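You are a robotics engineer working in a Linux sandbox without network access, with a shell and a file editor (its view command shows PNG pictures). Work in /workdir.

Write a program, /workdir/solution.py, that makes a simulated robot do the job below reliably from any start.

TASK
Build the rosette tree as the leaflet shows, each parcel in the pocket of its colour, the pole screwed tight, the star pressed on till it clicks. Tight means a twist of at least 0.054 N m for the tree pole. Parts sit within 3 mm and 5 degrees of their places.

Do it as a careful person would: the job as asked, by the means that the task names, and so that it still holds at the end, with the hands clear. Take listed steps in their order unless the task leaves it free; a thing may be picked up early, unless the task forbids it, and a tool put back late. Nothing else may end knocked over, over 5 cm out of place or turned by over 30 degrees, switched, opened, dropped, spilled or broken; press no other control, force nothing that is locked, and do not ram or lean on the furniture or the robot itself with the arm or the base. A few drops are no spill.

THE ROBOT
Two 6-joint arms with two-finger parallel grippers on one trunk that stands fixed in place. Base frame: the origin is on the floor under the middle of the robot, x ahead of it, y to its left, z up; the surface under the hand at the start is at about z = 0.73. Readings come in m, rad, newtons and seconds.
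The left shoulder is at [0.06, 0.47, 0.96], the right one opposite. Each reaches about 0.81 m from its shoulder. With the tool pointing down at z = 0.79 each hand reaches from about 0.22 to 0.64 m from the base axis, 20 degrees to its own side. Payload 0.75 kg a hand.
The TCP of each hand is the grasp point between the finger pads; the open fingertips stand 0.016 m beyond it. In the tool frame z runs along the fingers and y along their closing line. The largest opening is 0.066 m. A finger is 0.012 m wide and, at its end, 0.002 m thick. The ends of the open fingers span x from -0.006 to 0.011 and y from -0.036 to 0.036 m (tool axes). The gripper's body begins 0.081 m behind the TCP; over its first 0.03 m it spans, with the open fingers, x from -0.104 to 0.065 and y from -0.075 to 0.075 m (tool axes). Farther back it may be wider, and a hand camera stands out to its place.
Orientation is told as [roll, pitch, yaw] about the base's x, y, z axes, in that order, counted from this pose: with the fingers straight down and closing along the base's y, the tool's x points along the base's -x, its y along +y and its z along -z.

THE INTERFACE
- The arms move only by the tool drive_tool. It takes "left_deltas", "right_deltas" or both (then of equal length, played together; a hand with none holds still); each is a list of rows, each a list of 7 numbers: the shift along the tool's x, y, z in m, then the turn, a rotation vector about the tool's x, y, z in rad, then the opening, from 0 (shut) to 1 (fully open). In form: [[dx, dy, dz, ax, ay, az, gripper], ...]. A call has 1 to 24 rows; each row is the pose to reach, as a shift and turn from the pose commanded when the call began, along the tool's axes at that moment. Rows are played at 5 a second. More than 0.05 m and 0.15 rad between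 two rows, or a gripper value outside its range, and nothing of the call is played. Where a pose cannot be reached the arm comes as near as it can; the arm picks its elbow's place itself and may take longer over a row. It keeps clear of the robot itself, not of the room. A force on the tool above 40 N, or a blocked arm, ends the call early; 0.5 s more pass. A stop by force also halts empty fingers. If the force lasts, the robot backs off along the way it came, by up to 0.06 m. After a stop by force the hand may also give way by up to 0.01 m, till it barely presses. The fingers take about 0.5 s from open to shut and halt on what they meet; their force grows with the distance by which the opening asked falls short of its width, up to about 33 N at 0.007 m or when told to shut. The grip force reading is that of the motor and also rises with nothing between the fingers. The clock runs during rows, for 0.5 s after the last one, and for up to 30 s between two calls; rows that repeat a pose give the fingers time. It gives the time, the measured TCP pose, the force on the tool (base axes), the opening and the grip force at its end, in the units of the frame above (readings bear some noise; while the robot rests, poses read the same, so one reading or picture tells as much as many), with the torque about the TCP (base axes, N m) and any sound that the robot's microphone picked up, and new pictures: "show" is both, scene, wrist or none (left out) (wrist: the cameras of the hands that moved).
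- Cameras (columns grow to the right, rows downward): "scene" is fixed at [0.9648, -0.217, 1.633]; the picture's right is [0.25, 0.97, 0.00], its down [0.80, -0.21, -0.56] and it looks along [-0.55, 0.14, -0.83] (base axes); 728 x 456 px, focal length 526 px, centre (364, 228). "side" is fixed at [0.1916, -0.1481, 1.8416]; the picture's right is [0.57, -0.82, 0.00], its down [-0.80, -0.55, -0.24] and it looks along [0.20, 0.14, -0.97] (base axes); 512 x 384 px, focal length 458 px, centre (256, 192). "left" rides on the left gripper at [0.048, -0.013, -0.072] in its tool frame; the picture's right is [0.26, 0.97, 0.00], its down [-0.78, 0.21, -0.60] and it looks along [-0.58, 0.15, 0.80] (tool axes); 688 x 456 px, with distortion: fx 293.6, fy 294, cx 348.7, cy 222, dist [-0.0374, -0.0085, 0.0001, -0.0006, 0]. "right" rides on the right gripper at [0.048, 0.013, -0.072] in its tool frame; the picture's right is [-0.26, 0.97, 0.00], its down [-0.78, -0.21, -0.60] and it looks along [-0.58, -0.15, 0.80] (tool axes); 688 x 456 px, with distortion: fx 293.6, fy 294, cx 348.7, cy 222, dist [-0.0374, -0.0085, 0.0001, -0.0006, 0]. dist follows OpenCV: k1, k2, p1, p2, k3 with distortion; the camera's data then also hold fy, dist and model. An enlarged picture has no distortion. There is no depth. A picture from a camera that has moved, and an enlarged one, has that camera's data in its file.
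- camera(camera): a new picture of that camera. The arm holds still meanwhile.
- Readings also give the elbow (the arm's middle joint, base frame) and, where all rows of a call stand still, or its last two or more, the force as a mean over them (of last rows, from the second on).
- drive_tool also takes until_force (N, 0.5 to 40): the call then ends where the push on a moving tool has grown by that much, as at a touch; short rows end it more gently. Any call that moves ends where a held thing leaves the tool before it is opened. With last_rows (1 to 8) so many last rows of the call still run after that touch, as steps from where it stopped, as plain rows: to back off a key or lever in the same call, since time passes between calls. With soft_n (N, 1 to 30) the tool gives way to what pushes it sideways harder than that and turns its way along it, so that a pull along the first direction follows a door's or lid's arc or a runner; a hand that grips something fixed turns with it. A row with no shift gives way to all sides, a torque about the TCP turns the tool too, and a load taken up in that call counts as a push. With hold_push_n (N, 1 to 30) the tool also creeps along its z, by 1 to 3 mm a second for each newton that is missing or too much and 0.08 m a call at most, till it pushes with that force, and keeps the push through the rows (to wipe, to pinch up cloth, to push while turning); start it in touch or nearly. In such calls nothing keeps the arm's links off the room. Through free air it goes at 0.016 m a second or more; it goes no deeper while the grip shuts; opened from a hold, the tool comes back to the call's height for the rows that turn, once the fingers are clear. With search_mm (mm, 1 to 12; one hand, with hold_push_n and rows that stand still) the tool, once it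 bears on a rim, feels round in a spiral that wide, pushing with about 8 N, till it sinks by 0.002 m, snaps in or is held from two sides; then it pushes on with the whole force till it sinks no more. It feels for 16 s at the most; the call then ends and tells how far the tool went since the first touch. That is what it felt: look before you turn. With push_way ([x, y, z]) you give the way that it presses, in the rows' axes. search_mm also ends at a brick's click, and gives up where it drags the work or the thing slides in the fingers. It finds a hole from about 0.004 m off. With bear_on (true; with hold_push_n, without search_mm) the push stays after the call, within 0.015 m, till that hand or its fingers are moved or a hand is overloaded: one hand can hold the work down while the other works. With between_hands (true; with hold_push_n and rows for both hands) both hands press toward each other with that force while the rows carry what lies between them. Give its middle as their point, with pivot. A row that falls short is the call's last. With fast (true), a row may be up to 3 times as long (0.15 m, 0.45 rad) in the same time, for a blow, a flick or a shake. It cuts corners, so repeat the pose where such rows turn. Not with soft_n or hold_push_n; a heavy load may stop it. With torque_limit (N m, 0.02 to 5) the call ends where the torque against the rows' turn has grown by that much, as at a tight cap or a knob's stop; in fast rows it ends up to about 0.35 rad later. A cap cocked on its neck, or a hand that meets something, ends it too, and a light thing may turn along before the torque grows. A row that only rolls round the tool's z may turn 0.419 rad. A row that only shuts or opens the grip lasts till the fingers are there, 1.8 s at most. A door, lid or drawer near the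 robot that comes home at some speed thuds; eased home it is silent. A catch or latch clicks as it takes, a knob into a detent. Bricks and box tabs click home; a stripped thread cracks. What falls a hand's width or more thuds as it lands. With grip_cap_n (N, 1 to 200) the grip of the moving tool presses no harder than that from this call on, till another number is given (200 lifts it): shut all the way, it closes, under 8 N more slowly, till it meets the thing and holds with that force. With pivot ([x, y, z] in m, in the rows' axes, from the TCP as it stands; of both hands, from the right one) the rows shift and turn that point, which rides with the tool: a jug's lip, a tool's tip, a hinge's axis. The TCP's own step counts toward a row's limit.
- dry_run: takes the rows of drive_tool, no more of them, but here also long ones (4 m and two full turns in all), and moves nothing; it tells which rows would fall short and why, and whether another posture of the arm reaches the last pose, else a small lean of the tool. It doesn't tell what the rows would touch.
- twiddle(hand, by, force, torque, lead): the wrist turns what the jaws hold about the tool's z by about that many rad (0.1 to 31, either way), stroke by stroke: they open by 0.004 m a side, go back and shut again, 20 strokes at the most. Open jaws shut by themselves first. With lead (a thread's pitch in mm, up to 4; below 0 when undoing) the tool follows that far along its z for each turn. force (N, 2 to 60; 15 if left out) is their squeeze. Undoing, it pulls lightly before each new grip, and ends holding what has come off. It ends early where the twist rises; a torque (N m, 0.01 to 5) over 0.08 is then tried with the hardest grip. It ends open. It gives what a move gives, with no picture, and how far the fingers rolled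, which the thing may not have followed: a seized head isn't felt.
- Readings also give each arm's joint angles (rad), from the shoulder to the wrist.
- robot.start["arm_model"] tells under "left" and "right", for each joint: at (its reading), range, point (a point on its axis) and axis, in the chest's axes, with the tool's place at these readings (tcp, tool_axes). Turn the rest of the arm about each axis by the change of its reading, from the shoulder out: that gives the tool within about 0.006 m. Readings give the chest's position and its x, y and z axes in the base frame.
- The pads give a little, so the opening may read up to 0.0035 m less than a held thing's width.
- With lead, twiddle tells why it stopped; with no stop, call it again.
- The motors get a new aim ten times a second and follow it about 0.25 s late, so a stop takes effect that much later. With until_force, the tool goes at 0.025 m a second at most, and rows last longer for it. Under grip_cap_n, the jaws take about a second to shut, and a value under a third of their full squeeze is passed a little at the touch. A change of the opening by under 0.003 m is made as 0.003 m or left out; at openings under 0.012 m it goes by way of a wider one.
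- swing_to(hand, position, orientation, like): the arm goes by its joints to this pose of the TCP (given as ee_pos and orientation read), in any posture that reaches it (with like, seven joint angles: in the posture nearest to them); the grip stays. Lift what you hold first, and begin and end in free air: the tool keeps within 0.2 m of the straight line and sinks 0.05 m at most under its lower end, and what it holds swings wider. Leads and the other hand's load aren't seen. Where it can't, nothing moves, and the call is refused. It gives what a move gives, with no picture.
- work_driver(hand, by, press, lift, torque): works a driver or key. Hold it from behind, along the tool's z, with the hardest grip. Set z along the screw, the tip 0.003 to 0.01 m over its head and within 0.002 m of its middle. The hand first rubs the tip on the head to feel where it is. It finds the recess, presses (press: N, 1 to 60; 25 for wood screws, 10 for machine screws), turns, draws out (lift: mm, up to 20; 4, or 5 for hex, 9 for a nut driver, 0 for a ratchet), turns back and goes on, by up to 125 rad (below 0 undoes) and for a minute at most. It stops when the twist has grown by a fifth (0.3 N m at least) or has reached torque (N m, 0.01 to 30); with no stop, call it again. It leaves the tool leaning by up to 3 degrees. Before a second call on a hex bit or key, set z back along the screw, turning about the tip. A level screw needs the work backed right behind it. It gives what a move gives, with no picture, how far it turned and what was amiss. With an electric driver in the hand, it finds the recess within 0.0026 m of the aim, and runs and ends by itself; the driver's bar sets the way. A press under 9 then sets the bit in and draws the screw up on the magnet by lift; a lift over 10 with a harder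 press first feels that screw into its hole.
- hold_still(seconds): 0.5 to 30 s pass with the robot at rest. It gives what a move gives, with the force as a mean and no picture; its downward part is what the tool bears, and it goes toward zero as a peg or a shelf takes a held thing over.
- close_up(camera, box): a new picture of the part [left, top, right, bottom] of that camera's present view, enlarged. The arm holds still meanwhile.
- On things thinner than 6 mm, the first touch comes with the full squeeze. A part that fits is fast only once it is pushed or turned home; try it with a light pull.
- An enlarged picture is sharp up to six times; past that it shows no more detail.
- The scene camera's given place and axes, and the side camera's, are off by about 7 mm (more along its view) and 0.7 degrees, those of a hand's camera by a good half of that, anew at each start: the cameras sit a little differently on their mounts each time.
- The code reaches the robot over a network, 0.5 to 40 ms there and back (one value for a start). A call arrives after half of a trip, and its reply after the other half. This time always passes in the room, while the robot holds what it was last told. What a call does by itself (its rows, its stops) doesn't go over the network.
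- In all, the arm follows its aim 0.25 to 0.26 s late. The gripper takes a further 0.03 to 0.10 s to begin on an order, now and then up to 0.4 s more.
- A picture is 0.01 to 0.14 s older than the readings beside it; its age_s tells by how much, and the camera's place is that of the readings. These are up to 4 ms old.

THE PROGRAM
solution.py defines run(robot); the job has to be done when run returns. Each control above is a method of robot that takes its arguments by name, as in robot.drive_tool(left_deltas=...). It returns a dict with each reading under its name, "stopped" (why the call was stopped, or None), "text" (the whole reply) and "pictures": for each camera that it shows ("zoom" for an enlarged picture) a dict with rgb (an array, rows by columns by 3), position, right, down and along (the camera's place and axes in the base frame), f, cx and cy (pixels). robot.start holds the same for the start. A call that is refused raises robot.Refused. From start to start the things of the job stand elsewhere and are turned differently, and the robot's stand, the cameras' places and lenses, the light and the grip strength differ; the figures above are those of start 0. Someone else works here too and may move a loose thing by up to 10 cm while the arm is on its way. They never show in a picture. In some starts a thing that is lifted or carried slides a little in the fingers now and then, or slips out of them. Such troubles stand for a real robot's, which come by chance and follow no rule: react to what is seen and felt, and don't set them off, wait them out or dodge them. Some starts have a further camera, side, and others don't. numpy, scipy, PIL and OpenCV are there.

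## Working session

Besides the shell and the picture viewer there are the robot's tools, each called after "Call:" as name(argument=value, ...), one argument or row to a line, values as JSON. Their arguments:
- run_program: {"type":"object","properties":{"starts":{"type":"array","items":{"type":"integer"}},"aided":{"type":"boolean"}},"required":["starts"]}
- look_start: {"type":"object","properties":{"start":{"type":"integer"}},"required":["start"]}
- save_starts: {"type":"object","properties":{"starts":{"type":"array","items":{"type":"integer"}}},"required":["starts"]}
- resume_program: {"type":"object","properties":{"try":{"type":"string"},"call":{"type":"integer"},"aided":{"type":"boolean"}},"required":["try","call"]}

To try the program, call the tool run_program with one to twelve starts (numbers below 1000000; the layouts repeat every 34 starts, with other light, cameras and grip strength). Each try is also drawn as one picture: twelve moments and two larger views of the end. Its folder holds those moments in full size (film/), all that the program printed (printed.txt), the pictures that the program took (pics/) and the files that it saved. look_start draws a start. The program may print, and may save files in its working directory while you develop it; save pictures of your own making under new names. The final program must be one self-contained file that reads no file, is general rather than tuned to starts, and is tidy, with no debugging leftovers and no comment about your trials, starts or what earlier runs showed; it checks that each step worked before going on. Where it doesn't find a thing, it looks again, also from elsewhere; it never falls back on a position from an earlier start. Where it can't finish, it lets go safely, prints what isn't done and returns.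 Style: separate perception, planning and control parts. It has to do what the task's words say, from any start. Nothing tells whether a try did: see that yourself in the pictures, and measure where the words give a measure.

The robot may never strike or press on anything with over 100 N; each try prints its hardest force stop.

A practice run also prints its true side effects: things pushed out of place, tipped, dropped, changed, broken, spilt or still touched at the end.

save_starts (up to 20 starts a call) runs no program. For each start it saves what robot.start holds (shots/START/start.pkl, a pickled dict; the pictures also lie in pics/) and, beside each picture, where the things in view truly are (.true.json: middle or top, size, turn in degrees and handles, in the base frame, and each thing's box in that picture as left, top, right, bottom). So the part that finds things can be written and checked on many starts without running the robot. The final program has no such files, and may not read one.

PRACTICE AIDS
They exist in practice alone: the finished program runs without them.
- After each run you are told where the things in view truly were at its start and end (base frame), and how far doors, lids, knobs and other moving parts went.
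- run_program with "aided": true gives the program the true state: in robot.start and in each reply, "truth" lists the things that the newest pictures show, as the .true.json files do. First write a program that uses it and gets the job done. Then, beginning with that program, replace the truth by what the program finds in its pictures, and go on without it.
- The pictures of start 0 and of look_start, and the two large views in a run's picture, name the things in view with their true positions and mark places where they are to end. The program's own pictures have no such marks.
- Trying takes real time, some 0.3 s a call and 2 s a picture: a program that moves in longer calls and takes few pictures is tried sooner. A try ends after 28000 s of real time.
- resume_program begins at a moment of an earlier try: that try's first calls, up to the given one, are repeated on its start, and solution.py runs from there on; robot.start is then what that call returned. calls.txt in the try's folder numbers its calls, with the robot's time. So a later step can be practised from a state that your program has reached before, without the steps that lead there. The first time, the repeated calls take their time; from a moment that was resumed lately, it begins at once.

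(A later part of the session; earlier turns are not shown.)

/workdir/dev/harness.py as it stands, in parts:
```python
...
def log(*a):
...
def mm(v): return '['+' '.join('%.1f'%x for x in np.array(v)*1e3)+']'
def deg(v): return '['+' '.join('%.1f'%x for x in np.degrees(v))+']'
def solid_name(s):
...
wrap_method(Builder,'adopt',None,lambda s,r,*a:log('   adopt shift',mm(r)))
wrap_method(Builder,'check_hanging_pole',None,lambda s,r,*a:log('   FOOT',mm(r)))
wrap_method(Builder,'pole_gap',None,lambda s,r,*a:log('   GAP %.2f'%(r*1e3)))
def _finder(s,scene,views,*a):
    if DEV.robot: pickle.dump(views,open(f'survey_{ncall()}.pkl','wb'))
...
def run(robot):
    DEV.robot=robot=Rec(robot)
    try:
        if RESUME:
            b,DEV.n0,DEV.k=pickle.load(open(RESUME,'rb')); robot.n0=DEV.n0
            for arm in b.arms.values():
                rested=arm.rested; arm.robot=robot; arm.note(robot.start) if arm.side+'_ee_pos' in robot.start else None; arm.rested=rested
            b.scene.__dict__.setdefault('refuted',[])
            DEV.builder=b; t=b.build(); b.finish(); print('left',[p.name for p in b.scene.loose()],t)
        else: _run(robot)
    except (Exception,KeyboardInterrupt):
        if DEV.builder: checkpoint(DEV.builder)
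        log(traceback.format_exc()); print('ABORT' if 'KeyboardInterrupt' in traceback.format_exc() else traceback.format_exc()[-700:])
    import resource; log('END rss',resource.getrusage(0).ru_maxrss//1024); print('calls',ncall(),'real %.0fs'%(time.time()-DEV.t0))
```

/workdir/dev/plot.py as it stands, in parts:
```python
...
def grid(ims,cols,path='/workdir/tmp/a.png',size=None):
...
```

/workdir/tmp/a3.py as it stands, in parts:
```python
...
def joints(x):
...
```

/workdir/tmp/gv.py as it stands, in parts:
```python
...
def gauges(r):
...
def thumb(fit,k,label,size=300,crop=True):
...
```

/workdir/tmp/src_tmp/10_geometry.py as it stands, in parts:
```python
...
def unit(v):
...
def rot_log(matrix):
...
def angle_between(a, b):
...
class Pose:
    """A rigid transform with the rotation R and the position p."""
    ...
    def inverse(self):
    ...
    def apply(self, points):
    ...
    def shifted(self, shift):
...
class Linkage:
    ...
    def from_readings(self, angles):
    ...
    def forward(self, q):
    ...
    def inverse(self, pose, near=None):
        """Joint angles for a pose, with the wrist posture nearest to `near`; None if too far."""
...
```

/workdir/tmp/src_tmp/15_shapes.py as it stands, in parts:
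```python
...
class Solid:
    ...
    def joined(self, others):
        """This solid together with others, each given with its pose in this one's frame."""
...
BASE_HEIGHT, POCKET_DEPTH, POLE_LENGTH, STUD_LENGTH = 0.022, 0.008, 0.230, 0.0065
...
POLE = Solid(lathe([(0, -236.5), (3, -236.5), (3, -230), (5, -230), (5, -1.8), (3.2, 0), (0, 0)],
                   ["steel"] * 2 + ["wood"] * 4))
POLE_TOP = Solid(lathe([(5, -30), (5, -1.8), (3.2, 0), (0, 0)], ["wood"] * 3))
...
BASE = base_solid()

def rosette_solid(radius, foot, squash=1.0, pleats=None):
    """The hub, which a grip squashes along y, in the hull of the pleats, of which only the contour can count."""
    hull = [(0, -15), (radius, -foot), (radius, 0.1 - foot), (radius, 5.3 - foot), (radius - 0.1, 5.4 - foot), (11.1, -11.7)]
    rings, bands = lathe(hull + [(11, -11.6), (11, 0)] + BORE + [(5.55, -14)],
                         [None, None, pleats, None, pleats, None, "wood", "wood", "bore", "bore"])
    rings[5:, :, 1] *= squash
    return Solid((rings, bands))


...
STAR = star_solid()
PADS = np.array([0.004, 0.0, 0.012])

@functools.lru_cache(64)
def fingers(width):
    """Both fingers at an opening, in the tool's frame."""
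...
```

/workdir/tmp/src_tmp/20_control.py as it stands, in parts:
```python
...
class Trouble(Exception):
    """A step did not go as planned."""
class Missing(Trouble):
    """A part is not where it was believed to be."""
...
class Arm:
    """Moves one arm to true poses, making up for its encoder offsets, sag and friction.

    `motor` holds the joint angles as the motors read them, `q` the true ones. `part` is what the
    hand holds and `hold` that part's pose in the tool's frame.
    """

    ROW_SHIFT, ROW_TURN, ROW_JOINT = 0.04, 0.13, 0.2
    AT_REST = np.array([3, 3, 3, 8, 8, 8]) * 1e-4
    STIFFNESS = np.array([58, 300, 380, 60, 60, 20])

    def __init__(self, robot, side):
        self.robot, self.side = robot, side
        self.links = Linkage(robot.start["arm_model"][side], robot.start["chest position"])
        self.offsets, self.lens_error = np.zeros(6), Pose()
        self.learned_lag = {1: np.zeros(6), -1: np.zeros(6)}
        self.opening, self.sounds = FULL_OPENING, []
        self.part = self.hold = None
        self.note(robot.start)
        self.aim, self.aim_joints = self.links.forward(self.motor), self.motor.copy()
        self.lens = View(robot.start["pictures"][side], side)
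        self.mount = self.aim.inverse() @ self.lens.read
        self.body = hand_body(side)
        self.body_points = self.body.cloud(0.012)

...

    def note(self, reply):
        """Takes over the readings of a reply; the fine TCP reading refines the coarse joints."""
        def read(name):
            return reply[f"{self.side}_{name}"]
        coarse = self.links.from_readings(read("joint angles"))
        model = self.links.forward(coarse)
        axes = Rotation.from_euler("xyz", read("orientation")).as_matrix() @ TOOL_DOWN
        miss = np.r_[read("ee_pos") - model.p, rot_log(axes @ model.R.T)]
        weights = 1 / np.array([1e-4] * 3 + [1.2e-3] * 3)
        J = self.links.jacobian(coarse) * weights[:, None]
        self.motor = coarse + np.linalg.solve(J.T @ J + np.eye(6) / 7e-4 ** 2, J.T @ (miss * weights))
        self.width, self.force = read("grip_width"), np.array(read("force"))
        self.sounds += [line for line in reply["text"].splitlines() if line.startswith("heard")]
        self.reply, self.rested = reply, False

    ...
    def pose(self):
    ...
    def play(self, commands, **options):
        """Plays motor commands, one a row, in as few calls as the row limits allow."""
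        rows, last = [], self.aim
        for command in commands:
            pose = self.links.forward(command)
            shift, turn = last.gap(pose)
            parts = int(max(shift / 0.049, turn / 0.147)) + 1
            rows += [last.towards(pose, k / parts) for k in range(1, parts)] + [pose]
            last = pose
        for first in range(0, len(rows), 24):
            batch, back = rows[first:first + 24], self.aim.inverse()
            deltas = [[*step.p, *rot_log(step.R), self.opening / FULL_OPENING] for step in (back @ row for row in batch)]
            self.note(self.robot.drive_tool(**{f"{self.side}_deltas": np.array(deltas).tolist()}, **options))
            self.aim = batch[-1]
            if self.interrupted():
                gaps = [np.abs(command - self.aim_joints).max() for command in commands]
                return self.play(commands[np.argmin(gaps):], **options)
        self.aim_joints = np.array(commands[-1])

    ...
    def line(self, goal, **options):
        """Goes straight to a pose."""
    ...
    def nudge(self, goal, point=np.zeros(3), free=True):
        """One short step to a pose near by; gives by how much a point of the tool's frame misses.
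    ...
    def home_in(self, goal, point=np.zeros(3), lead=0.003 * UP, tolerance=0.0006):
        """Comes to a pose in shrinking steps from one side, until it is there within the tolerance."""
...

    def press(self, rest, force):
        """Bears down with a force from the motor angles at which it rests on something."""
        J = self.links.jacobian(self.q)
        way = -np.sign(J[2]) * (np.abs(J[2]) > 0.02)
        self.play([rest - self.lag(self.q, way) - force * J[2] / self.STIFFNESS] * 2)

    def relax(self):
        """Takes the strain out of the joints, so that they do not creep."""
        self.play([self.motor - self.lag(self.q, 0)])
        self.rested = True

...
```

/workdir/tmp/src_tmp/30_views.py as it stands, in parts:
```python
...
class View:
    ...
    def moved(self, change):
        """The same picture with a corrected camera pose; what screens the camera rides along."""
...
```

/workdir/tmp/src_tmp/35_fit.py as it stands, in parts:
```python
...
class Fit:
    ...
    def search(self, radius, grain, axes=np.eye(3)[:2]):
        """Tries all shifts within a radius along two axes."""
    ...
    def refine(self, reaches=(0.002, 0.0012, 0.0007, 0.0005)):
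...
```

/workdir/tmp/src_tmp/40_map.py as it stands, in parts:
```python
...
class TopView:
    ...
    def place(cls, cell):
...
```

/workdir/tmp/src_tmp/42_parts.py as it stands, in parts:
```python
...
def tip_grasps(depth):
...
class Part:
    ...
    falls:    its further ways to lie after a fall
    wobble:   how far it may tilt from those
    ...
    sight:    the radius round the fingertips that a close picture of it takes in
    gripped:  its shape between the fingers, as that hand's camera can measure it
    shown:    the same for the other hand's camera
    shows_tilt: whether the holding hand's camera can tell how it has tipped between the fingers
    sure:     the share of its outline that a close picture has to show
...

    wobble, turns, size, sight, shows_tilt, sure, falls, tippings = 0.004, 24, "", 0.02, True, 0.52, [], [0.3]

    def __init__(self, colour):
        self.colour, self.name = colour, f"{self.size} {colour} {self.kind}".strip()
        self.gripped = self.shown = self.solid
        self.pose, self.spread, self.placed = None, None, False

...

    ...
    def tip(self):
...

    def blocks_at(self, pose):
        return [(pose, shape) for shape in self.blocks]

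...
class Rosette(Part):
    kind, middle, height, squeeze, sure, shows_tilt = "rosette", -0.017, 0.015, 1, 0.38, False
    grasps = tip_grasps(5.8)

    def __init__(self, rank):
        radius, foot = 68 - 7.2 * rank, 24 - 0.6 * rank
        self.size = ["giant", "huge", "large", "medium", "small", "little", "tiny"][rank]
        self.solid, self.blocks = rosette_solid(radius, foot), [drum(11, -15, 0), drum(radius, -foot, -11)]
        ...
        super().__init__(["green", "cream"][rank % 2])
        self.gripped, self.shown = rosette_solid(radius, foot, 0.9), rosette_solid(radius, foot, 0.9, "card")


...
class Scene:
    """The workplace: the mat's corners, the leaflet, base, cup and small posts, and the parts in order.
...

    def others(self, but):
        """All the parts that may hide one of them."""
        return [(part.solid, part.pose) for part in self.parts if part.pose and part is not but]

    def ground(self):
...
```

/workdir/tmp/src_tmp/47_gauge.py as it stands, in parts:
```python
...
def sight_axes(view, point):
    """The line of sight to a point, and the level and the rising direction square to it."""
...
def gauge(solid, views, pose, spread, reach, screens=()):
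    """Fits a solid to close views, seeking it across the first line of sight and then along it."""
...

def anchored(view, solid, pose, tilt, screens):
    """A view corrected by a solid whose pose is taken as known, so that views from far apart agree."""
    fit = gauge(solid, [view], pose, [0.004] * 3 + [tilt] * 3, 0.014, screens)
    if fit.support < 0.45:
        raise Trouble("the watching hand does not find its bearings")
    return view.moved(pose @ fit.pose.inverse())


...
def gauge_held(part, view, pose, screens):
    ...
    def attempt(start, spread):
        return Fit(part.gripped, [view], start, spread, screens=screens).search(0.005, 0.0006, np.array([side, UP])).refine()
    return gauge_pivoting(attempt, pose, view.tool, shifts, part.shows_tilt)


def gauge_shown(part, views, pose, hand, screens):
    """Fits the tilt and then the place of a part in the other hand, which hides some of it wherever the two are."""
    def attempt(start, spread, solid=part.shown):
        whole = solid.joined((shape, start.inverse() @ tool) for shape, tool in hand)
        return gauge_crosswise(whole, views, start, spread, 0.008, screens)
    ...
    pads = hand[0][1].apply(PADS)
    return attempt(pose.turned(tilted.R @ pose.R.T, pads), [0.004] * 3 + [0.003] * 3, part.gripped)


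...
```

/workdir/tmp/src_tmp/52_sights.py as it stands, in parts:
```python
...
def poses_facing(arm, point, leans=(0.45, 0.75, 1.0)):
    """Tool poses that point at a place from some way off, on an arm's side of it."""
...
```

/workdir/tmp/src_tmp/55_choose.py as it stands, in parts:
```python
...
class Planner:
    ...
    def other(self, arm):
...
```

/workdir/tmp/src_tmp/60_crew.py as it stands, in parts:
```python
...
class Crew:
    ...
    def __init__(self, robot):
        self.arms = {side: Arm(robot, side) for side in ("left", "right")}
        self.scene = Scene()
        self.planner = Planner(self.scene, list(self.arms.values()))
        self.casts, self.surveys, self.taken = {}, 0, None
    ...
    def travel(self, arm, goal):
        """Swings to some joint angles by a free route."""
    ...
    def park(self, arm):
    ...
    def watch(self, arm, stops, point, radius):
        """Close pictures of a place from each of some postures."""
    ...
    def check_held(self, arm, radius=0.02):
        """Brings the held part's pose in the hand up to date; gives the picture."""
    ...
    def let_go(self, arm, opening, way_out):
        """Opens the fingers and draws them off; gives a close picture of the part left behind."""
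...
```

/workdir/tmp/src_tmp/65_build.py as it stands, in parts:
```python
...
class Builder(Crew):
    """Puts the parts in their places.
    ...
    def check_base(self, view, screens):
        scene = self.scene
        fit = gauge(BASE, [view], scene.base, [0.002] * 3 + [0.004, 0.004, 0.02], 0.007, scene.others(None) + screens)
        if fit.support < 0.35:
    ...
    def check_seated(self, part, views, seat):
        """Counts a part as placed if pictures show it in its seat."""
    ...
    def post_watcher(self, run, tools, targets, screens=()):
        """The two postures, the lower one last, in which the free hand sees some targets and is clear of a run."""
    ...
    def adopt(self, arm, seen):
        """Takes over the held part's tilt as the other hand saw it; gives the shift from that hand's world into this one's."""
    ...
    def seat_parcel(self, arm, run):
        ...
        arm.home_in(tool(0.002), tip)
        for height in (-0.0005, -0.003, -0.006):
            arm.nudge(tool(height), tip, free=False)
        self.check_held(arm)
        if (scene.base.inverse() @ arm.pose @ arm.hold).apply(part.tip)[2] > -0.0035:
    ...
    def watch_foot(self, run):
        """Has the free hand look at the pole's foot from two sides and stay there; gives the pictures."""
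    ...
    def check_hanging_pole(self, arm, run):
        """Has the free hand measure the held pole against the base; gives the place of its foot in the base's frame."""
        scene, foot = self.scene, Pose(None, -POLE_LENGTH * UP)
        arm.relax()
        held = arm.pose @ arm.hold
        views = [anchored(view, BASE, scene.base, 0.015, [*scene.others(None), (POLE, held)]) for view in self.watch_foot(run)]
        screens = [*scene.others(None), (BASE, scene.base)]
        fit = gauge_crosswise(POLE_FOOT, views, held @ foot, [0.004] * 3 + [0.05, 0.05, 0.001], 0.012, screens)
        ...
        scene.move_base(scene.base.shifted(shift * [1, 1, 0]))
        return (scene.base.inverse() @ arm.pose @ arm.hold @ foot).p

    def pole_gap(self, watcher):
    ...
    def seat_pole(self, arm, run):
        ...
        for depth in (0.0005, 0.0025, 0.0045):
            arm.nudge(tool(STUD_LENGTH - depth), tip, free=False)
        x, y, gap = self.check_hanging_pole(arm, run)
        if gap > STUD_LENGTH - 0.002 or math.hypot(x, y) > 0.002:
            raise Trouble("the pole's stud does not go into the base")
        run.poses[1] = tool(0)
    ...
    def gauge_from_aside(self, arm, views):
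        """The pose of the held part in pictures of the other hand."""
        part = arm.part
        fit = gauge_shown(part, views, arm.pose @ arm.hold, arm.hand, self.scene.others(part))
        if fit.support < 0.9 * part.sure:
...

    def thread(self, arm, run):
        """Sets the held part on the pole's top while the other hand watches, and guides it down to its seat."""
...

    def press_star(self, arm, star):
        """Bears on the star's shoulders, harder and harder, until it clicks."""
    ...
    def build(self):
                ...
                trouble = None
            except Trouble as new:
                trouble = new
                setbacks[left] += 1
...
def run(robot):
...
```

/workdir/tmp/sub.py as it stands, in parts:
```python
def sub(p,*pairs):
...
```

Call:
run_program(
  starts=[0],
)

```text
start 0: the program ran to its end; ended at 2 s after 4 calls; force stops 0; side effects: none; picture: runs/045_start0/film.png
truly, at the start (base frame, m): red toy parcel middle [0.318, -0.072, 0.751], turned -155.0 degrees; blue toy parcel middle [0.427, -0.046, 0.751], turned -165.0 degrees; red toy parcel middle [0.321, -0.022, 0.751], turned -6.0 degrees; blue toy parcel middle [0.343, -0.232, 0.751], turned 9.0 degrees; tree trunk middle [0.616, 0.114, 0.764], turned 150.0 degrees; giant green rosette middle [0.578, 0.24, 0.751], turned 95.0 degrees; red spacer bead middle [0.413, 0.221, 0.744], turned 21.0 degrees; huge cream rosette middle [0.611, -0.36, 0.751], turned 88.0 degrees; red spacer bead middle [0.328, 0.241, 0.744], turned -9.0 degrees; large green rosette middle [0.492, -0.217, 0.75], turned -90.0 degrees; red spacer bead middle [0.337, 0.279, 0.744], turned -85.0 degrees; medium cream rosette middle [0.428, 0.086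, 0.75], turned 88.0 degrees; red spacer bead middle [0.412, -0.005, 0.744], turned -90.0 degrees; small green rosette middle [0.464, -0.419, 0.747], turned 159.0 degrees; red spacer bead middle [0.386, -0.063, 0.744], turned 180.0 degrees; little cream rosette middle [0.445, 0.31, 0.745], turned -69.0 degrees
truly, at the end (base frame, m): red toy parcel middle [0.318, -0.072, 0.751], turned -155.0 degrees; blue toy parcel middle [0.427, -0.046, 0.751], turned -165.0 degrees; red toy parcel middle [0.321, -0.022, 0.751], turned -6.0 degrees; blue toy parcel middle [0.343, -0.232, 0.751], turned 9.0 degrees; tree trunk middle [0.616, 0.114, 0.764], turned 150.0 degrees; giant green rosette middle [0.578, 0.24, 0.751], turned 95.0 degrees; red spacer bead middle [0.413, 0.221, 0.744], turned 21.0 degrees; huge cream rosette middle [0.611, -0.36, 0.751], turned 88.0 degrees; red spacer bead middle [0.328, 0.241, 0.744], turned -9.0 degrees; large green rosette middle [0.492, -0.217, 0.75], turned -90.0 degrees; red spacer bead middle [0.337, 0.279, 0.744], turned -85.0 degrees; medium cream rosette middle [0.428, 0.086, 0.75], turned 88.0 degrees; red spacer bead middle [0.412, -0.005, 0.744], turned -90.0 degrees; small green rosette middle [0.464, -0.419, 0.747], turned 159.0 degrees; red spacer bead middle [0.386, -0.063, 0.744], turned 180.0 degrees; little cream rosette middle [0.445, 0.31, 0.745], turned -69.0 degrees
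camera ['stopped', 'text', 'taken', 'pictures']
taken
close ['stopped', 'text', '3.26 times; it has an f, cx and cy of its own', 'pictures']
3.26 times; it has an f, cx and cy of its own
drive ['stopped', 'text', 't', 'left_ee_pos', 'left_orientation', 'left_force', 'left_mean force', 'left_ft_torque', 'left_grip_width', 'left_grasp_force', 'left_joint angles', 'left_elbow', 'right_ee_pos', 'right_orientation', 'right_force', 'right_mean force', 'right_ft_torque', 'right_grip_width', 'right_grasp_force', 'right_joint angles', 'right_elbow', "left joints allow a turn about the tool's z of", 'chest position', 'chest axes', 'pictures']
swing ['stopped', 'text', 't', 'left_ee_pos', 'left_orientation', 'left_force', 'left_ft_torque', 'left_grip_width', 'left_grasp_force', 'left_joint angles', 'left_elbow', 'right_ee_pos', 'right_orientation', 'right_force', 'right_ft_torque', 'right_grip_width', 'right_grasp_force', 'right_joint angles', 'right_elbow', 'chest position', 'chest axes', 'pictures']
```

```bash
cd /workdir && cat tmp/sub.py; cp -r src tmp/src_044; grep -n "other(" src/*.py tmp/mock.py dev/harness.py; cat tmp/mock.py
```

```text
def sub(p,*pairs):
    p='/workdir/'+p; s=open(p).read()
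    for a,b in zip(pairs[::2],pairs[1::2]):
        assert s.count(a)==1,(p,a,s.count(a)); s=s.replace(a,b)
    open(p,'w').write(s)
src/55_choose.py:46:    def other(self, arm):
src/55_choose.py:51:        scene, other = self.scene, self.other(arm)
src/60_crew.py:109:        self.park(self.planner.other(arm))
src/65_build.py:44:                self.park(self.planner.other(arm))
src/65_build.py:52:        watcher = self.planner.other(run.arm)
src/65_build.py:98:        base, watcher = self.scene.base, self.planner.other(run.arm)
src/65_build.py:175:            gap = self.pole_gap(self.planner.other(arm))
src/65_build.py:195:        scene, part, top, watcher = self.scene, arm.part, self.scene.pole.pose, self.planner.other(arm)
src/65_build.py:291:        self.park(self.planner.other(arm))
src/65_build.py:302:        self.park(self.planner.other(arm))
tmp/mock.py:32:    S=_pw(b,run,tools,targets,*k); w=b.planner.other(run.arm); p=targets[0][1].p
exec(open('tmp/d3.py').read())
cv2.setNumThreads(1)
# logic and planner dry run with a perfect robot
class MF:
    def __init__(s,pose,spread=None): s.pose=pose; s.support=0.9; s.spread=[.004]*6
def _move(a,q): a.motor=np.array(q); a.aim_joints=a.motor; a.aim=a.links.forward(a.motor); N[0]+=1
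def _play(a,c,**o):
    _move(a,c[-1]); a.width=a.opening if a.opening else 0.02
    if 'torque_limit' in o: raise Resisted('x')
    a.sounds.append('snap')
Arm.play=_play; Arm.lag=lambda a,q,w:np.zeros(6)
def _aim(a,q): _move(a,q); return True
Arm.aim_at=_aim; Arm.interrupted=lambda a:False
def _look(a,*k): N[0]+=1; v=types.SimpleNamespace(screens=[],pose=a.camera_at(a.pose).pose,tool=a.pose); v.moved=lambda c:v; return v
Arm.look=_look
anchored=lambda v,*a:v
gauge=lambda s,v,p,*a:MF(p); gauge_held=gauge_shown=gauge_crosswise=gauge; gauge_gap=lambda *a:0.0
gauge_lying=lambda part,*a:MF(part.pose)
Builder.seek_in_seat=lambda s:None
Builder.survey=lambda s,parts:(_ for _ in ()).throw(KeyboardInterrupt())
_re=Builder.run_errand
def re_(b,e):
    out.append('%s%s:%s%.0f%s'%(e.part.name[:3],e.part.kind[:1],e.take.arm.side[0].upper(),e.cost,'*' if e.spot else '')); _re(b,e)
checkpoint=lambda *a:None; log=lambda *a:None
Builder.run_errand=re_
def _t(s,*a):
    Exception.__init__(s,*a)
    if not isinstance(s,Resisted): out.append('T<%s>'%a[0])
Trouble.__init__=_t
_pw=Builder.post_watcher
def pw(b,run,tools,targets,*k):
    S=_pw(b,run,tools,targets,*k); w=b.planner.other(run.arm); p=targets[0][1].p
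    c=[w.camera_at(w.links.forward(q)).pose.p-p for q in S]
    (W if targets[0][0] is POLE_TOP else WF).append([round(np.degrees(angle_between(c[0]*[1,1,0],c[1]*[1,1,0])))]+[round(np.linalg.norm(x)*100) for x in c])
    return S
Builder.post_watcher=pw
def fresh(old):
    s=Scene()
    for k in 'mat leaflet base cup posts'.split(): setattr(s,k,getattr(old,k))
    left=list(old.parts)
    for p in s.parts:
        o=next(o for o in left if o.name==p.name); left.remove(o); p.pose,p.spread=o.pose,o.spread
    return s
_route=route
def route(f,room,s,g,*m):
    if m: out.append("Tm%.3f"%m[0])
    try: return _route(f,room,s,g,*m)
    except Trouble:
        pickle.dump((b,f,room,s,g),open("tmp/route.pkl","wb")); out.append("T"+traceback.extract_stack()[-3].name+traceback.extract_stack()[-4].name); raise
for st in map(int,sys.argv[1:]):
    N=[0]; out=[]; W=[]; t=time.process_time()
    b=Builder(FakeRobot(st)); b.scene=b.planner.scene=fresh(pickle.load(open(f'tmp/scene_{st}.pkl','rb'))); WF=[]
    for a in b.arms.values(): a.motor=posture(a,*PARKED); a.reply={'stopped':None,a.side+'_grasp_force':0}
    b.SETBACKS=4
    try: b.build(); b.finish()
    except KeyboardInterrupt: pass
    W=np.array(W or [[0,0,0]])
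    print(st,'left',len(b.scene.loose()),'calls',N[0],'cpu %.0f'%(time.process_time()-t),'sep',W[:,0].min(),W[:,0].max(),'dist',W[:,1:].min(),W[:,1:].max(),'foot',WF[:1],' '.join(o for o in out if o[0]=='T' or o[-1]=='*' or float(o.split(':')[1][1:])>4),flush=True)
```

```bash
cd /workdir && for s in 4 5 7 9; do grep "check_star" runs/043_start$s/log.txt; done; sed -n '/ERRAND red parcel/,/ERRAND wooden/p' runs/043_start5/log.txt | grep -v "confirm\|check_lying" | cut -c1-130 | head -90
```

```text
#1652 3179s    g227 check_star STAR n1 sup 0.94 d [-0.1 -1.4 2.0] [0.0 -0.6 0.6]
#1668 3214s    g228 check_star STAR n1 sup 0.93 d [0.2 0.4 -1.1] [-0.0 0.0 -0.0]
#1491 3126s    g214 check_star STAR n1 sup 0.28 d [-0.7 0.1 4.3] [-1.1 -0.9 -4.4]
#1339 2806s    g190 check_star STAR n1 sup 0.79 d [0.9 0.3 3.6] [-0.0 -0.5 -0.1]
#1355 2845s    g191 check_star STAR n1 sup 0.83 d [0.6 -0.0 -1.0] [-0.0 -0.2 0.1]
#1287 2824s    g178 check_star STAR n1 sup 0.89 d [0.1 0.6 3.9] [0.2 -0.8 0.9]
#1305 2890s    g179 check_star STAR n1 sup 0.89 d [0.4 0.1 -1.1] [0.0 -0.2 0.2]
#165 346s ERRAND red parcel right lean 0.35 cost 0.2 at [357.4 -139.8 750.0] 
#172 355s       nudge [-0.2 -0.0 0.4] F [-7.4 -9.6  5.4]
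#175 359s       nudge [0.5 0.2 0.2] F [1.5 3.6 4.1]
#176 360s       nudge [-0.4 -0.1 -0.6] F [ -6.4 -12.3   3.6]
#177 360s       nudge [0.1 0.5 -0.3] F [1.2 3.9 4. ]
#180 365s    grip 0.0254 6.7
#181 367s DELIVER red parcel 5
#185 372s    g14 check_held red_parcel n1 sup 0.99 d [1.0 -0.8 0.1] [-0.1 0.1 -0.0]
#188 375s    g15 check_held red_parcel n1 sup 0.99 d [0.2 0.1 -0.4] [0.3 -0.0 0.2]
#188 377s    g16 check_base BASE n1 sup 0.91 d [0.2 -0.3 -0.2] [0.1 -0.1 -0.1]
#189 380s       nudge [0.2 -0.7 0.2] F [3.3 2.5 4.6]
#190 381s       nudge [-0.7 0.6 -1.4] F [-7.5 -6.1  4.2]
#191 382s       nudge [0.9 -0.1 0.4] F [-5.9 -6.  -1.5]
#192 383s       nudge [-0.5 0.5 -0.7] F [ 8.2  7.9 -2.4]
#193 384s       nudge [0.8 -0.6 1.1] F [ 3.6  2.4 -1.3]
#194 386s       nudge [-0.4 0.2 -1.0] F [3.5 2.8 3.6]
#195 387s       nudge [-1.0 -1.1 -1.1] F [-3.8 -3.3 -2.8]
#196 388s       nudge [0.9 1.5 0.9] F [-14.7 -13.5   2.5]
#197 390s       nudge [1.2 1.5 2.1] F [-3.  -2.8  4.6]
#198 392s       nudge [1.3 1.5 4.9] F [-3.8 -2.   8.4]
#200 396s    g17 check_held red_parcel n1 sup 0.99 d [-0.0 0.3 0.2] [-0.1 0.1 -0.0]
#200 396s TROUBLE the red parcel does not go into its pocket
#200 396s RECOVER
#201 398s DELIVER red parcel 4
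#204 400s    g18 check_held red_parcel n1 sup 0.96 d [-0.3 -0.1 -0.5] [-0.0 -0.1 0.1]
#207 404s    g19 check_held red_parcel n1 sup 1.00 d [0.3 0.1 0.4] [0.0 0.1 -0.0]
#207 405s    g20 check_base BASE n1 sup 0.90 d [-0.2 0.1 -0.2] [0.0 -0.0 0.1]
#208 408s       nudge [2.4 1.3 1.5] F [1.4 1.1 4.1]
#209 409s       nudge [0.5 1.6 0.5] F [2.6 4.2 5.3]
#210 410s       nudge [0.9 -0.5 0.2] F [-0.6 -1.   3.5]
#211 412s       nudge [-0.4 0.3 -0.0] F [ 5.6  6.1 -0.3]
#212 413s       nudge [-0.7 0.2 -1.0] F [-11.9 -11.5   3.7]
#213 415s       nudge [-0.2 -0.6 -0.6] F [-4.8 -3.8  3.9]
#214 417s       nudge [-0.6 -0.4 -0.2] F [-1.7 -3.4  3.7]
#216 420s    g21 check_held red_parcel n1 sup 0.84 d [0.1 -0.2 -0.2] [-0.0 -0.1 -0.0]
#221 426s ERRAND blue parcel right lean 0.35 cost 0.4 at [540.6 -241.3 748.9] 
#231 439s       nudge [0.4 0.6 0.6] F [4.  1.1 4.1]
#234 444s       nudge [0.5 0.7 0.5] F [-17.1  -5.6   4.4]
#235 444s       nudge [0.3 -1.0 -0.6] F [-13.8  -4.4   3.5]
#236 445s       nudge [0.7 -0.5 0.1] F [-21.7  -6.8   3.4]
#239 450s    grip 0.0254 7.1
#240 452s DELIVER blue parcel 5
#245 461s    g25 check_held blue_parcel n1 sup 0.93 d [0.4 -0.1 0.4] [0.2 0.0 0.1]
#248 464s    g26 check_held blue_parcel n1 sup 0.95 d [0.4 -0.1 -0.2] [0.1 -0.0 -0.0]
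#248 465s    g27 check_base BASE n1 sup 0.88 d [-0.2 0.3 0.2] [-0.0 0.1 -0.0]
#249 468s       nudge [-0.1 0.0 -0.6] F [-4.1 -4.4  2.9]
#250 469s       nudge [-0.2 -0.5 0.4] F [-2.4 -3.1  3.1]
#251 470s       nudge [0.5 0.6 1.4] F [-1.5 -2.6  4.6]
#252 471s       nudge [0.2 0.2 0.3] F [-2.9 -0.6  4.3]
#253 472s       nudge [-0.1 -0.2 0.8] F [ 0.2 -0.7  4.4]
#254 474s       nudge [0.0 0.1 0.8] F [-0.9 -0.3  4.4]
#255 476s       nudge [0.1 0.9 1.2] F [ 0.1 -1.1  4.2]
#257 477s    g28 check_held blue_parcel n1 sup 0.88 d [-0.4 0.1 -0.1] [0.0 0.1 0.0]
#262 486s ERRAND red parcel right lean 0.35 cost 9.3 at [568.2 -59.8 748.8] spot [293.5 72.5 761.9]
#270 497s       nudge [1.2 0.5 2.1] F [-8.8 -6.2  4.3]
#273 516s       nudge [0.2 -0.2 -0.1] F [-17.6 -14.4   3.1]
#274 517s       nudge [-0.5 -0.7 -3.5] F [7.6 6.8 2.3]
#275 518s       nudge [-0.6 -0.8 -1.5] F [-14.5 -11.7   3.1]
#276 518s       nudge [-0.3 -0.4 -0.5] F [-22.5 -18.7   3.9]
#279 524s    grip 0.0254 7.0
#283 529s    g32 check_held red_parcel n1 sup 0.98 d [0.4 -0.2 -0.4] [-0.1 0.1 0.3]
#285 532s       nudge [0.8 -0.7 0.3] F [ -6.5 -13.3   4.4]
#286 533s       nudge [0.2 0.3 -0.2] F [ -7.6 -17.7   3.5]
#287 534s       nudge [1.0 0.2 0.4] F [-0.8 -5.2  6.6]
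#292 541s ERRAND red parcel right lean 0.35 cost 0.1 at [294.5 72.3 751.3] 
#299 549s       nudge [0.6 1.7 1.7] F [0.6 3.  4.5]
#302 553s       nudge [0.0 1.0 1.0] F [1.8 3.9 4.5]
#303 554s       nudge [0.6 -1.2 -1.3] F [ -7.5 -12.4   2.7]
#304 555s       nudge [-0.5 1.1 0.2] F [-1.7 -5.   3.2]
#305 555s       nudge [-1.3 -0.7 -0.0] F [ 3.5  9.4 -6.9]
#306 556s       nudge [0.8 0.4 0.2] F [-1.1 -2.2  3.7]
#309 561s    grip 0.0254 7.0
#310 563s DELIVER red parcel 5
#313 566s    g36 check_held red_parcel n1 sup 0.99 d [0.7 0.2 -0.3] [0.1 -0.2 0.0]
#316 569s    g37 check_held red_parcel n1 sup 0.98 d [-0.0 0.3 0.3] [0.1 0.1 0.1]
#316 571s    g38 check_base BASE n1 sup 0.97 d [0.3 0.3 0.2] [-0.0 0.0 0.1]
#317 575s       nudge [1.8 0.1 0.7] F [3.5 2.3 4.2]
#318 576s       nudge [-0.2 0.2 -1.2] F [-3.3 -3.1  3. ]
#319 577s       nudge [-0.5 -1.1 -2.0] F [-11.  -12.    2.3]
#320 578s       nudge [0.2 1.3 -1.0] F [11.7 10.2 -6.3]
#321 579s       nudge [1.0 0.6 0.4] F [15.2 15.5 -6.5]
#322 580s       nudge [-0.4 -0.4 -0.3] F [-7.3 -6.7  2.6]
#323 581s       nudge [0.6 -0.2 0.3] F [-7.4 -6.7  3.6]
#324 583s       nudge [0.6 0.7 1.7] F [-7.3 -7.9  4.7]
#325 586s       nudge [1.0 1.2 4.6] F [-1.2 -1.7  8.1]
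#327 588s    g39 check_held red_parcel n1 sup 1.00 d [0.1 0.1 -0.0] [-0.7 0.0 -0.2]
#327 588s TROUBLE the red parcel does not go into its pocket
#327 588s RECOVER
#328 591s DELIVER red parcel 4
#331 594s    g40 check_held red_parcel n1 sup 0.99 d [-0.4 -0.0 -0.1] [0.2 0.1 0.1]
```

```bash
cd /workdir && cat > tmp/e.py <<'E'
exec(open('tmp/sub.py').read())
import re
sub('src/20_control.py',
'''    `motor` holds the joint angles as the motors read them, `q` the true ones. `part` is what the
    hand holds and `hold` that part's pose in the tool's frame.
''','''    `motor` holds the joint angles as the motors read them, `q` the true ones. `part` is what the
    hand holds and `hold` that part's pose in the tool's frame. `mate` is the other arm.
''',
'''        self.opening, self.sounds = FULL_OPENING, []
        self.part = self.hold = None
        self.note(robot.start)
''','''        self.opening, self.sounds, self.rested = FULL_OPENING, [], False
        self.part = self.hold = self.mate = self.reply = None
        self.read(robot.start)
''',
'''    def note(self, reply):
        """Takes over the readings of a reply; the fine TCP reading refines the coarse joints."""
        def read(name):
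            return reply[f"{self.side}_{name}"]
        coarse = self.links.from_readings(read("joint angles"))
        model = self.links.forward(coarse)
        axes = Rotation.from_euler("xyz", read("orientation")).as_matrix() @ TOOL_DOWN
        miss = np.r_[read("ee_pos") - model.p, rot_log(axes @ model.R.T)]
''','''    def read(self, reply):
        """Takes over the readings of a reply; the fine TCP reading refines the coarse joints."""
        def own(name):
            return reply[f"{self.side}_{name}"]
        coarse = self.links.from_readings(own("joint angles"))
        model = self.links.forward(coarse)
        axes = Rotation.from_euler("xyz", own("orientation")).as_matrix() @ TOOL_DOWN
        miss = np.r_[own("ee_pos") - model.p, rot_log(axes @ model.R.T)]
''',
'''        self.width, self.force = read("grip_width"), np.array(read("force"))
''','''        self.width, self.force = own("grip_width"), np.array(own("force"))

    def note(self, reply):
        """Takes over the reply to a move of this arm; the other one has crept meanwhile."""
        self.read(reply)
        self.mate.read(reply)
''',
'''            self.note(self.robot.drive_tool(**{f"{self.side}_deltas": np.array(deltas).tolist()}, **options))
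''','''            try:
                self.note(self.robot.drive_tool(**{f"{self.side}_deltas": np.array(deltas).tolist()}, **options))
            except self.robot.Refused as refusal:
                raise Trouble(f"a move of the {self.side} arm was refused: {refusal}") from None
''',
'''    def press(self, rest, force):''','''    def edge_to(self, goal, point):
        """Steps towards a pose until it is in line with it, whether or not something holds it up."""
        for _ in range(3):
            if np.linalg.norm(self.nudge(goal, point, free=False)[:2]) < 0.0007:
                break

    def press(self, rest, force):''',
'''so that they do not creep''','''so that they creep less''')
sub('src/55_choose.py','''    def other(self, arm):
        return next(other for other in self.arms if other is not arm)

''','','self.scene, self.other(arm)','self.scene, arm.mate')
sub('src/60_crew.py','self.park(self.planner.other(arm))','self.park(arm.mate)',
'''        self.scene = Scene()
''','''        self.arms["left"].mate, self.arms["right"].mate = self.arms["right"], self.arms["left"]
        self.scene = Scene()
''')
p='/workdir/src/65_build.py'; s=open(p).read(); s=re.sub(r'self\.planner\.other\(([a-z.]+)\)',r'\1.mate',s); open(p,'w').write(s)
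sub('tmp/mock.py','b.planner.other(run.arm)','run.arm.mate')

# shapes by width
sub('src/15_shapes.py','def rosette_solid(','@functools.lru_cache(64)\ndef rosette_solid(')
sub('src/42_parts.py',
'''    gripped:  its shape between the fingers, as that hand's camera can measure it
    shown:    the same for the other hand's camera
''','''    strides:  how far ahead of it the hand goes, step by step, between two looks as it enters the pole
    entered:  how deep the pole has to be in it before it can be slid down
''',
'''    wobble, turns, size, sight, shows_tilt, sure, falls, tippings = 0.004, 24, "", 0.02, True, 0.52, [], [0.3]
''','''    wobble, turns, size, sight, shows_tilt, sure, falls, tippings = 0.004, 24, "", 0.02, True, 0.52, [], [0.3]
    strides, entered = (0.003, 0.0055, 0.008), 0.0048
''',
'''        self.gripped = self.shown = self.solid
''','',
'''    def blocks_at(self, pose):''','''    def gripped(self, width, whole=False):
        """Its shape between fingers at some width: the part that shows its place best, or the `whole`."""
        return self.solid

    def blocks_at(self, pose):''',
'''    grasps = tip_grasps(5.8)

    def __init__(self, rank):
        radius, foot = 68 - 7.2 * rank, 24 - 0.6 * rank
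''','''    grasps, strides, entered = tip_grasps(5.8), (0.003,), 0.0105

    def __init__(self, rank):
        radius, foot = self.measures = 68 - 7.2 * rank, 24 - 0.6 * rank
''',
'''        self.gripped, self.shown = rosette_solid(radius, foot, 0.9), rosette_solid(radius, foot, 0.9, "card")
''','''
    def gripped(self, width, whole=False):
        squash = np.clip(round((width + 0.0011) / 0.022, 2), 0.7, 1.0)
        return rosette_solid(*self.measures, squash, "card" if whole else None)
''')
sub('src/47_gauge.py',
'''def anchored(view, solid, pose, tilt, screens):
    """A view corrected by a solid whose pose is taken as known, so that views from far apart agree."""
    fit = gauge(solid, [view], pose, [0.004] * 3 + [tilt] * 3, 0.014, screens)
    if fit.support < 0.45:
        raise Trouble("the watching hand does not find its bearings")
    return view.moved(pose @ fit.pose.inverse())
''','''def bearings(view, solid, pose, least, screens):
    """How a view has to be moved to agree with a solid whose pose is taken as known."""
    fit = gauge(solid, [view], pose, [0.004] * 3 + [0.012] * 3, 0.014, screens)
    if fit.support < least:
        raise Trouble("the watching hand does not find its bearings")
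    return pose @ fit.pose.inverse()


def anchored_on_base(view, scene, screens=()):
    """A view corrected by the base with its parcels, so that views from far apart agree."""
    parcels = [part for part in scene.parts if part.placed and part.kind == "parcel"]
    whole = BASE.joined((part.solid, scene.base.inverse() @ part.pose) for part in parcels)
    return view.moved(bearings(view, whole, scene.base, 0.45, [*scene.others(*parcels), *screens]))
''',
'''        return Fit(part.gripped, [view], start, spread, screens=screens).search(0.005, 0.0006, np.array([side, UP])).refine()
''','''        fit = Fit(part.gripped(view.width), [view], start, spread, screens=screens)
        return fit.search(0.005, 0.0006, np.array([side, UP])).refine()
''',
'''def gauge_shown(part, views, pose, hand, screens):''','''def gauge_shown(part, views, pose, hand, width, screens):''',
'''    def attempt(start, spread, solid=part.shown):
''','''    def attempt(start, spread, solid=part.gripped(width, whole=True)):
''',
'[0.003] * 3, part.gripped)','[0.003] * 3, part.gripped(width))')
sub('src/42_parts.py','''    def others(self, but):
        """All the parts that may hide one of them."""
        return [(part.solid, part.pose) for part in self.parts if part.pose and part is not but]
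''','''    def others(self, *but):
        """All the parts that may hide some of them."""
        return [(part.solid, part.pose) for part in self.parts if part.pose and part not in but]
''')
p='/workdir/src/65_build.py'; s=open(p).read(); s=s.replace('others(None)','others()'); open(p,'w').write(s)
sub('src/65_build.py',
'''        for height in (-0.0005, -0.003, -0.006):
            arm.nudge(tool(height), tip, free=False)
''','''        for height in (-0.0005, -0.003, -0.006):
            arm.edge_to(tool(height), tip)
''',
'''        """Has the free hand measure the held pole against the base; gives the place of its foot in the base's frame."""
        scene, foot = self.scene, Pose(None, -POLE_LENGTH * UP)
        arm.relax()
        held = arm.pose @ arm.hold
        views = [anchored(view, BASE, scene.base, 0.015, [*scene.others(), (POLE, held)]) for view in self.watch_foot(run)]
''','''        """Has the free hand measure the held pole against the base."""
        scene, foot = self.scene, Pose(None, -POLE_LENGTH * UP)
        arm.relax()
        views = self.watch_foot(run)
        held = arm.pose @ arm.hold
        views = [anchored_on_base(view, scene, [(POLE, held)]) for view in views]
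''',
'''        return (scene.base.inverse() @ arm.pose @ arm.hold @ foot).p
''','',
'''        view = anchored(watcher.look(scene.base.p + 0.02 * UP, 0.05), BASE, scene.base, 0.015, scene.others())
''','''        view = anchored_on_base(watcher.look(scene.base.p + 0.02 * UP, 0.05), scene)
''',
'''            arm.nudge(tool(STUD_LENGTH - depth), tip, free=False)
        x, y, gap = self.check_hanging_pole(arm, run)
        if gap > STUD_LENGTH - 0.002 or math.hypot(x, y) > 0.002:
''','''            arm.edge_to(tool(STUD_LENGTH - depth), tip)
        with contextlib.suppress(Trouble):
            self.check_hanging_pole(arm, run)
        x, y, z = (scene.base.inverse() @ arm.pose @ arm.hold).apply(pole.tip)
        if z > -0.0017 or math.hypot(x, y) > 0.004:
''',
'arm.hand, self.scene.others(part))','arm.hand, arm.width, self.scene.others(part))')
s=open(p).read()
a=s.index('    def thread(self, arm, run):'); b=s.index('    def press_star(')
s=s[:a]+'''    def watch_entry(self, arm, run):
        """Has the free hand measure the held part against the pole's top and stay there.

        Gives the top's pose as the holding arm has to take it, and a means to see the part again from there.
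        """
        scene, part, top, watcher = self.scene, arm.part, self.scene.pole.pose, arm.mate
        held, tall = arm.pose @ arm.hold, part.solid.quads[..., 2].max() - part.tip[2]
        frame = top.p + (0.012 + tall / 2) * UP, 0.04 + tall / 2
        tools = poses_facing(watcher, held.apply(part.tip), (1.1, 1.22, 1.34))
        stops = self.post_watcher(run, tools, [(POLE_TOP, top), (part.solid, held)], [(part.solid, held)])
        stops.sort(key=lambda q: abs(watcher.links.forward(q).R[:, 1] @ arm.pose.R[:, 1]), reverse=True)
        views = self.watch(watcher, stops, *frame)
        changes = [bearings(view, POLE_TOP, top, 0.3, [*scene.others(scene.pole), (part.solid, held)]) for view in views]
        shift = self.adopt(arm, self.gauge_from_aside(arm, [view.moved(change) for view, change in zip(views, changes)]))
        return top.shifted(shift), lambda: watcher.look(*frame).moved(changes[-1].shifted(shift))

    def enter(self, arm, axes, top, look):
        """Works the held part, with some axes, onto the pole's top; each step is checked in a picture from `look`."""
        part, depth = arm.part, -0.002

        def tool(depth):
            return Pose(axes, top.apply(-depth * UP - part.tip)) @ arm.hold.inverse()

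        arm.line(tool(-0.009), pace=0.6)
        arm.home_in(tool(depth), arm.hold.apply(part.tip))
        for _ in range(12):
            for stride in part.strides:
                arm.edge_to(tool(depth + stride), arm.hold.apply(part.tip))
            arm.relax()
            view, held, pads = look(), arm.pose @ arm.hold, arm.pose.apply(PADS)
            seen, across = self.gauge_from_aside(arm, [view]), sight_axes(view, top.p)[1:]
            slip = across.T @ across @ ((seen @ held.inverse()).apply(pads) - pads)
            arm.hold = arm.pose.inverse() @ held.shifted(np.clip(slip, -0.0015, 0.0015))
            x, y, z = top.inverse().apply((arm.pose @ arm.hold).apply(part.tip))
            depth, off, tilt = -z, math.hypot(x, y), angle_between(seen.R[:, 2], top.R[:, 2])
            if tilt > 0.35 or off > 0.005:
                break
            if depth > part.entered and tilt < 0.16:
                return
            if off > 0.0008:
                arm.edge_to(tool(depth), arm.hold.apply(part.tip))
        raise Trouble(f"the {part.name} does not go onto the pole")

    def thread(self, arm, run):
        """Sets the held part on the pole's top while the other hand watches, and guides it down to its seat."""
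        scene, part, axes = self.scene, arm.part, (run.poses[3] @ arm.hold).R
        arm.sounds.clear()
        hover = Pose(axes, scene.pole.pose.apply(0.028 * UP - part.tip))
        self.travel(arm, arm.links.inverse(hover @ arm.hold.inverse(), run.joints[0]))
        with contextlib.suppress(Askew):
            self.check_held(arm)
        top, look = self.watch_entry(arm, run)
        if angle_between((arm.pose @ arm.hold).R[:, 2], top.R[:, 2]) > 0.16:
            raise Trouble(f"the {part.name} has tipped in the hand")
        self.enter(arm, axes, top, look)
        seat = Pose(axes, scene.seat(part).p + top.p - scene.pole.pose.p)
        arm.line(seat.shifted(0.0025 * UP) @ arm.hold.inverse(), pace=0.5)
        view = self.let_go(arm, run.opening, run.poses[-1].p - run.poses[-2].p)
        if part.kind != "star":
            return self.check_seated(part, [view], seat)
        part.pose, self.unfastened = seat.shifted(0.004 * UP), (part, run)
        self.park(arm.mate)
        self.press_star(arm, part)

    def check_star(self, arm, star):
        """Measures the star on the pole from where the hand stands, or if need be from beside that place."""
        start = arm.pose
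        for aside in (0, 0.03, -0.03):
            if aside:
                self.travel(arm, arm.links.inverse(start.shifted(aside * start.R[:, 1] + 0.01 * UP), arm.q))
            view = arm.look(star.pose.p + 0.02 * UP, star.sight)
            fit = gauge(STAR, [view], star.pose, [0.002, 0.002, 0.004, 0.05, 0.05, 0.1], 0.01, self.scene.others(star))
            if fit.support > 0.5:
                star.pose = fit.pose
                return
        star.pose = self.unfastened = None
        raise Missing("the star is not on the pole")

'''+s[b:]
open(p,'w').write(s)
E
python3 tmp/e.py && dev/build.sh && echo ok
```

```text
ok
```

```bash
cd /workdir && cat > tmp/e.py <<'E'
exec(open('tmp/sub.py').read())
sub('src/65_build.py',
'''        stops.sort(key=lambda q: abs(watcher.links.forward(q).R[:, 1] @ arm.pose.R[:, 1]), reverse=True)
''','''        stops.sort(key=lambda q: abs(unit(watcher.links.forward(q).p - top.p) @ arm.pose.R[:, 1]))
''',
'''        part, depth = arm.part, -0.002
''','''        part, depth, most = arm.part, -0.002, np.array([0.0015, 0.0015, 0.004])
''','np.clip(slip, -0.0015, 0.0015)','np.clip(slip, -most, most)',
'''            except Trouble as new:
''','''            except (Trouble, ValueError, IndexError, cv2.error) as new:
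''')
sub('dev/harness.py',
"log('   FOOT',mm(r)))","log('   FOOT',mm((s.scene.base.inverse()@a[0].pose@a[0].hold).apply(s.scene.pole.tip))))",
"arm.note(robot.start) if","arm.read(robot.start) if",
"            b.scene.__dict__.setdefault('refuted',[])\n",
"""            b.scene.__dict__.setdefault('refuted',[]); l,r=b.arms.values(); l.mate,r.mate=r,l
            for p,f in zip(b.scene.parts,Scene().parts): p.__dict__.pop('gripped',0); p.__dict__.pop('shown',0); p.__dict__.update({k:v for k,v in f.__dict__.items() if k not in p.__dict__})
""",
"def _finder(s,","""_ab=angle_between
def angle_between(a,b):
    r=_ab(a,b); f=sys._getframe(1)
    if f.f_code.co_name=='enter': L=f.f_locals; log('   ENTRY depth %.1f off %.1f tilt %.0f slip'%(-L['z']*1e3,math.hypot(L['x'],L['y'])*1e3,np.degrees(r)),mm(L['slip']))
    return r
_build=Builder.step
def _step(b):
    try: _build(b)
    except (ValueError,IndexError,cv2.error): log(traceback.format_exc()); print('FAULT',traceback.format_exc()[-500:]); raise
Builder.step=_step
def _finder(s,""")
sub('tmp/mock.py','anchored=lambda v,*a:v','anchored_on_base=lambda v,*a:v; bearings=lambda *a:Pose()')
E
python3 tmp/e.py && dev/build.sh && OMP_NUM_THREADS=1 python3 tmp/mock.py 0 & cd /workdir; sleep 2; cat > tmp/t6.py <<'E'
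exec(open('tmp/gv.py').read()); cv2.setNumThreads(1)
for r,k in [('043_start5',214),('043_start4',227),('043_start7',190),('043_start9',178)]:
    g=gauges(r)[k]; f=g['fit']; p=g['pose'].shifted(0.004*UP)
    n=gauge(STAR,f.views,p,[0.002,0.002,0.004,0.05,0.05,0.1],0.01,g['a'][2])
    print(r,'%.2f'%f.support,'->','%.2f'%n.support,mm(n.pose.p-g['pose'].p),deg(rot_log(n.pose.R@p.R.T)))
G=gauges('043_start1')
for k,g in G.items():
    if 'anchored BASE' in g['name']:
        v=g['fit'].views[0]; base=g['pose']; scr=g['a'][2]
        par=[(s,p) for s,p in scr if solid_name(s)=='PARCEL']; rest=[(s,p) for s,p in scr if solid_name(s)!='PARCEL']
        whole=BASE.joined((s,base.inverse()@p) for s,p in par); t=time.time()
        n=gauge(whole,[v],base,[0.004]*3+[0.012]*3,0.014,rest)
        print(k,'%.2f'%g['fit'].support,mm(g['fit'].pose.p-base.p),'-> %.2f'%n.support,mm(n.pose.p-base.p),'%.1fs'%(time.time()-t))
E
python3 tmp/t6.py; wait
```

```text
0 left 0 calls 902 cpu 54 sep 41 85 dist 15 41 foot [[55, 40, 20]] 
043_start5 0.28 -> 0.38 [0.2 -0.4 7.1] [-3.3 4.5 10.6]
043_start4 0.94 -> 0.94 [-0.1 -1.4 2.0] [0.0 -0.7 0.6]
043_start7 0.79 -> 0.79 [1.4 0.3 3.7] [-0.0 -0.7 -0.2]
043_start9 0.89 -> 0.88 [0.6 0.6 4.0] [0.2 -1.0 0.7]
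32 0.94 [1.2 0.1 0.3] -> 0.68 [2.9 -1.5 -2.9] 9.2s
33 0.94 [1.3 -1.8 0.6] -> 0.76 [1.0 -1.8 0.8] 8.1s
35 0.50 [0.6 -2.3 -0.7] -> 0.64 [1.8 -5.5 -2.7] 8.6s
36 0.96 [0.1 -5.3 0.6] -> 0.76 [-0.1 -5.4 0.7] 8.2s
39 0.26 [12.9 -4.8 0.6] -> 0.37 [5.4 -7.8 4.7] 8.2s
41 0.37 [12.2 -8.8 -1.0] -> 0.28 [5.6 -9.2 3.3] 8.3s
43 0.37 [11.7 -8.7 -0.9] -> 0.40 [2.1 -6.6 6.2] 8.2s
45 0.29 [11.3 2.4 0.6] -> 0.41 [1.9 -6.7 6.1] 7.8s
47 0.26 [9.2 -8.3 0.3] -> 0.42 [2.0 -6.6 6.0] 6.2s
49 0.11 [2.9 0.2 0.1] -> 0.10 [-2.2 -2.4 0.4] 4.6s
51 0.16 [11.7 -8.3 -0.2] -> 0.14 [-3.0 -2.4 0.9] 4.5s
53 0.19 [11.3 1.3 1.2] -> 0.23 [6.5 -10.4 2.0] 4.6s
55 0.08 [3.9 1.0 -0.4] -> 0.21 [7.5 -9.8 2.0] 4.6s
61 0.12 [-1.2 -2.4 0.1] -> 0.10 [1.9 -2.5 -0.4] 5.0s
```

```bash
cd /workdir && cat > tmp/t6.py <<'E'
exec(open('tmp/gv.py').read()); cv2.setNumThreads(1)
ims=[]
r,k='043_start5',214
g=gauges(r)[k]; f=g['fit']; p=g['pose'].shifted(0.004*UP)
n=gauge(STAR,f.views,p,[0.002,0.002,0.004,0.05,0.05,0.1],0.01,g['a'][2]); ims.append(thumb(n,0,'star',500,False))
G=gauges('043_start1')
for k in (32,35):
    g=G[k]
    v=g['fit'].views[0]; base=g['pose']; scr=g['a'][2]
    par=[(s,p) for s,p in scr if solid_name(s)=='PARCEL']; rest=[(s,p) for s,p in scr if solid_name(s)!='PARCEL']
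    whole=BASE.joined((s,base.inverse()@p) for s,p in par); t=time.time()
    n=gauge(whole,[v],base,[0.004]*3+[0.012]*3,0.014,rest)
    o=gauge(BASE,[v],base,[0.004]*3+[0.012]*3,0.014,scr); print(o.support,mm(o.pose.p-base.p))
    ims+=[thumb(o,0,'old',500,False),thumb(n,0,'new',500,False)]
grid(ims,2)
E
python3 tmp/t6.py
```

```text
0.9361702127659575 [1.2 0.2 0.4]
0.739938080495356 [-0.2 -3.7 0.9]
```

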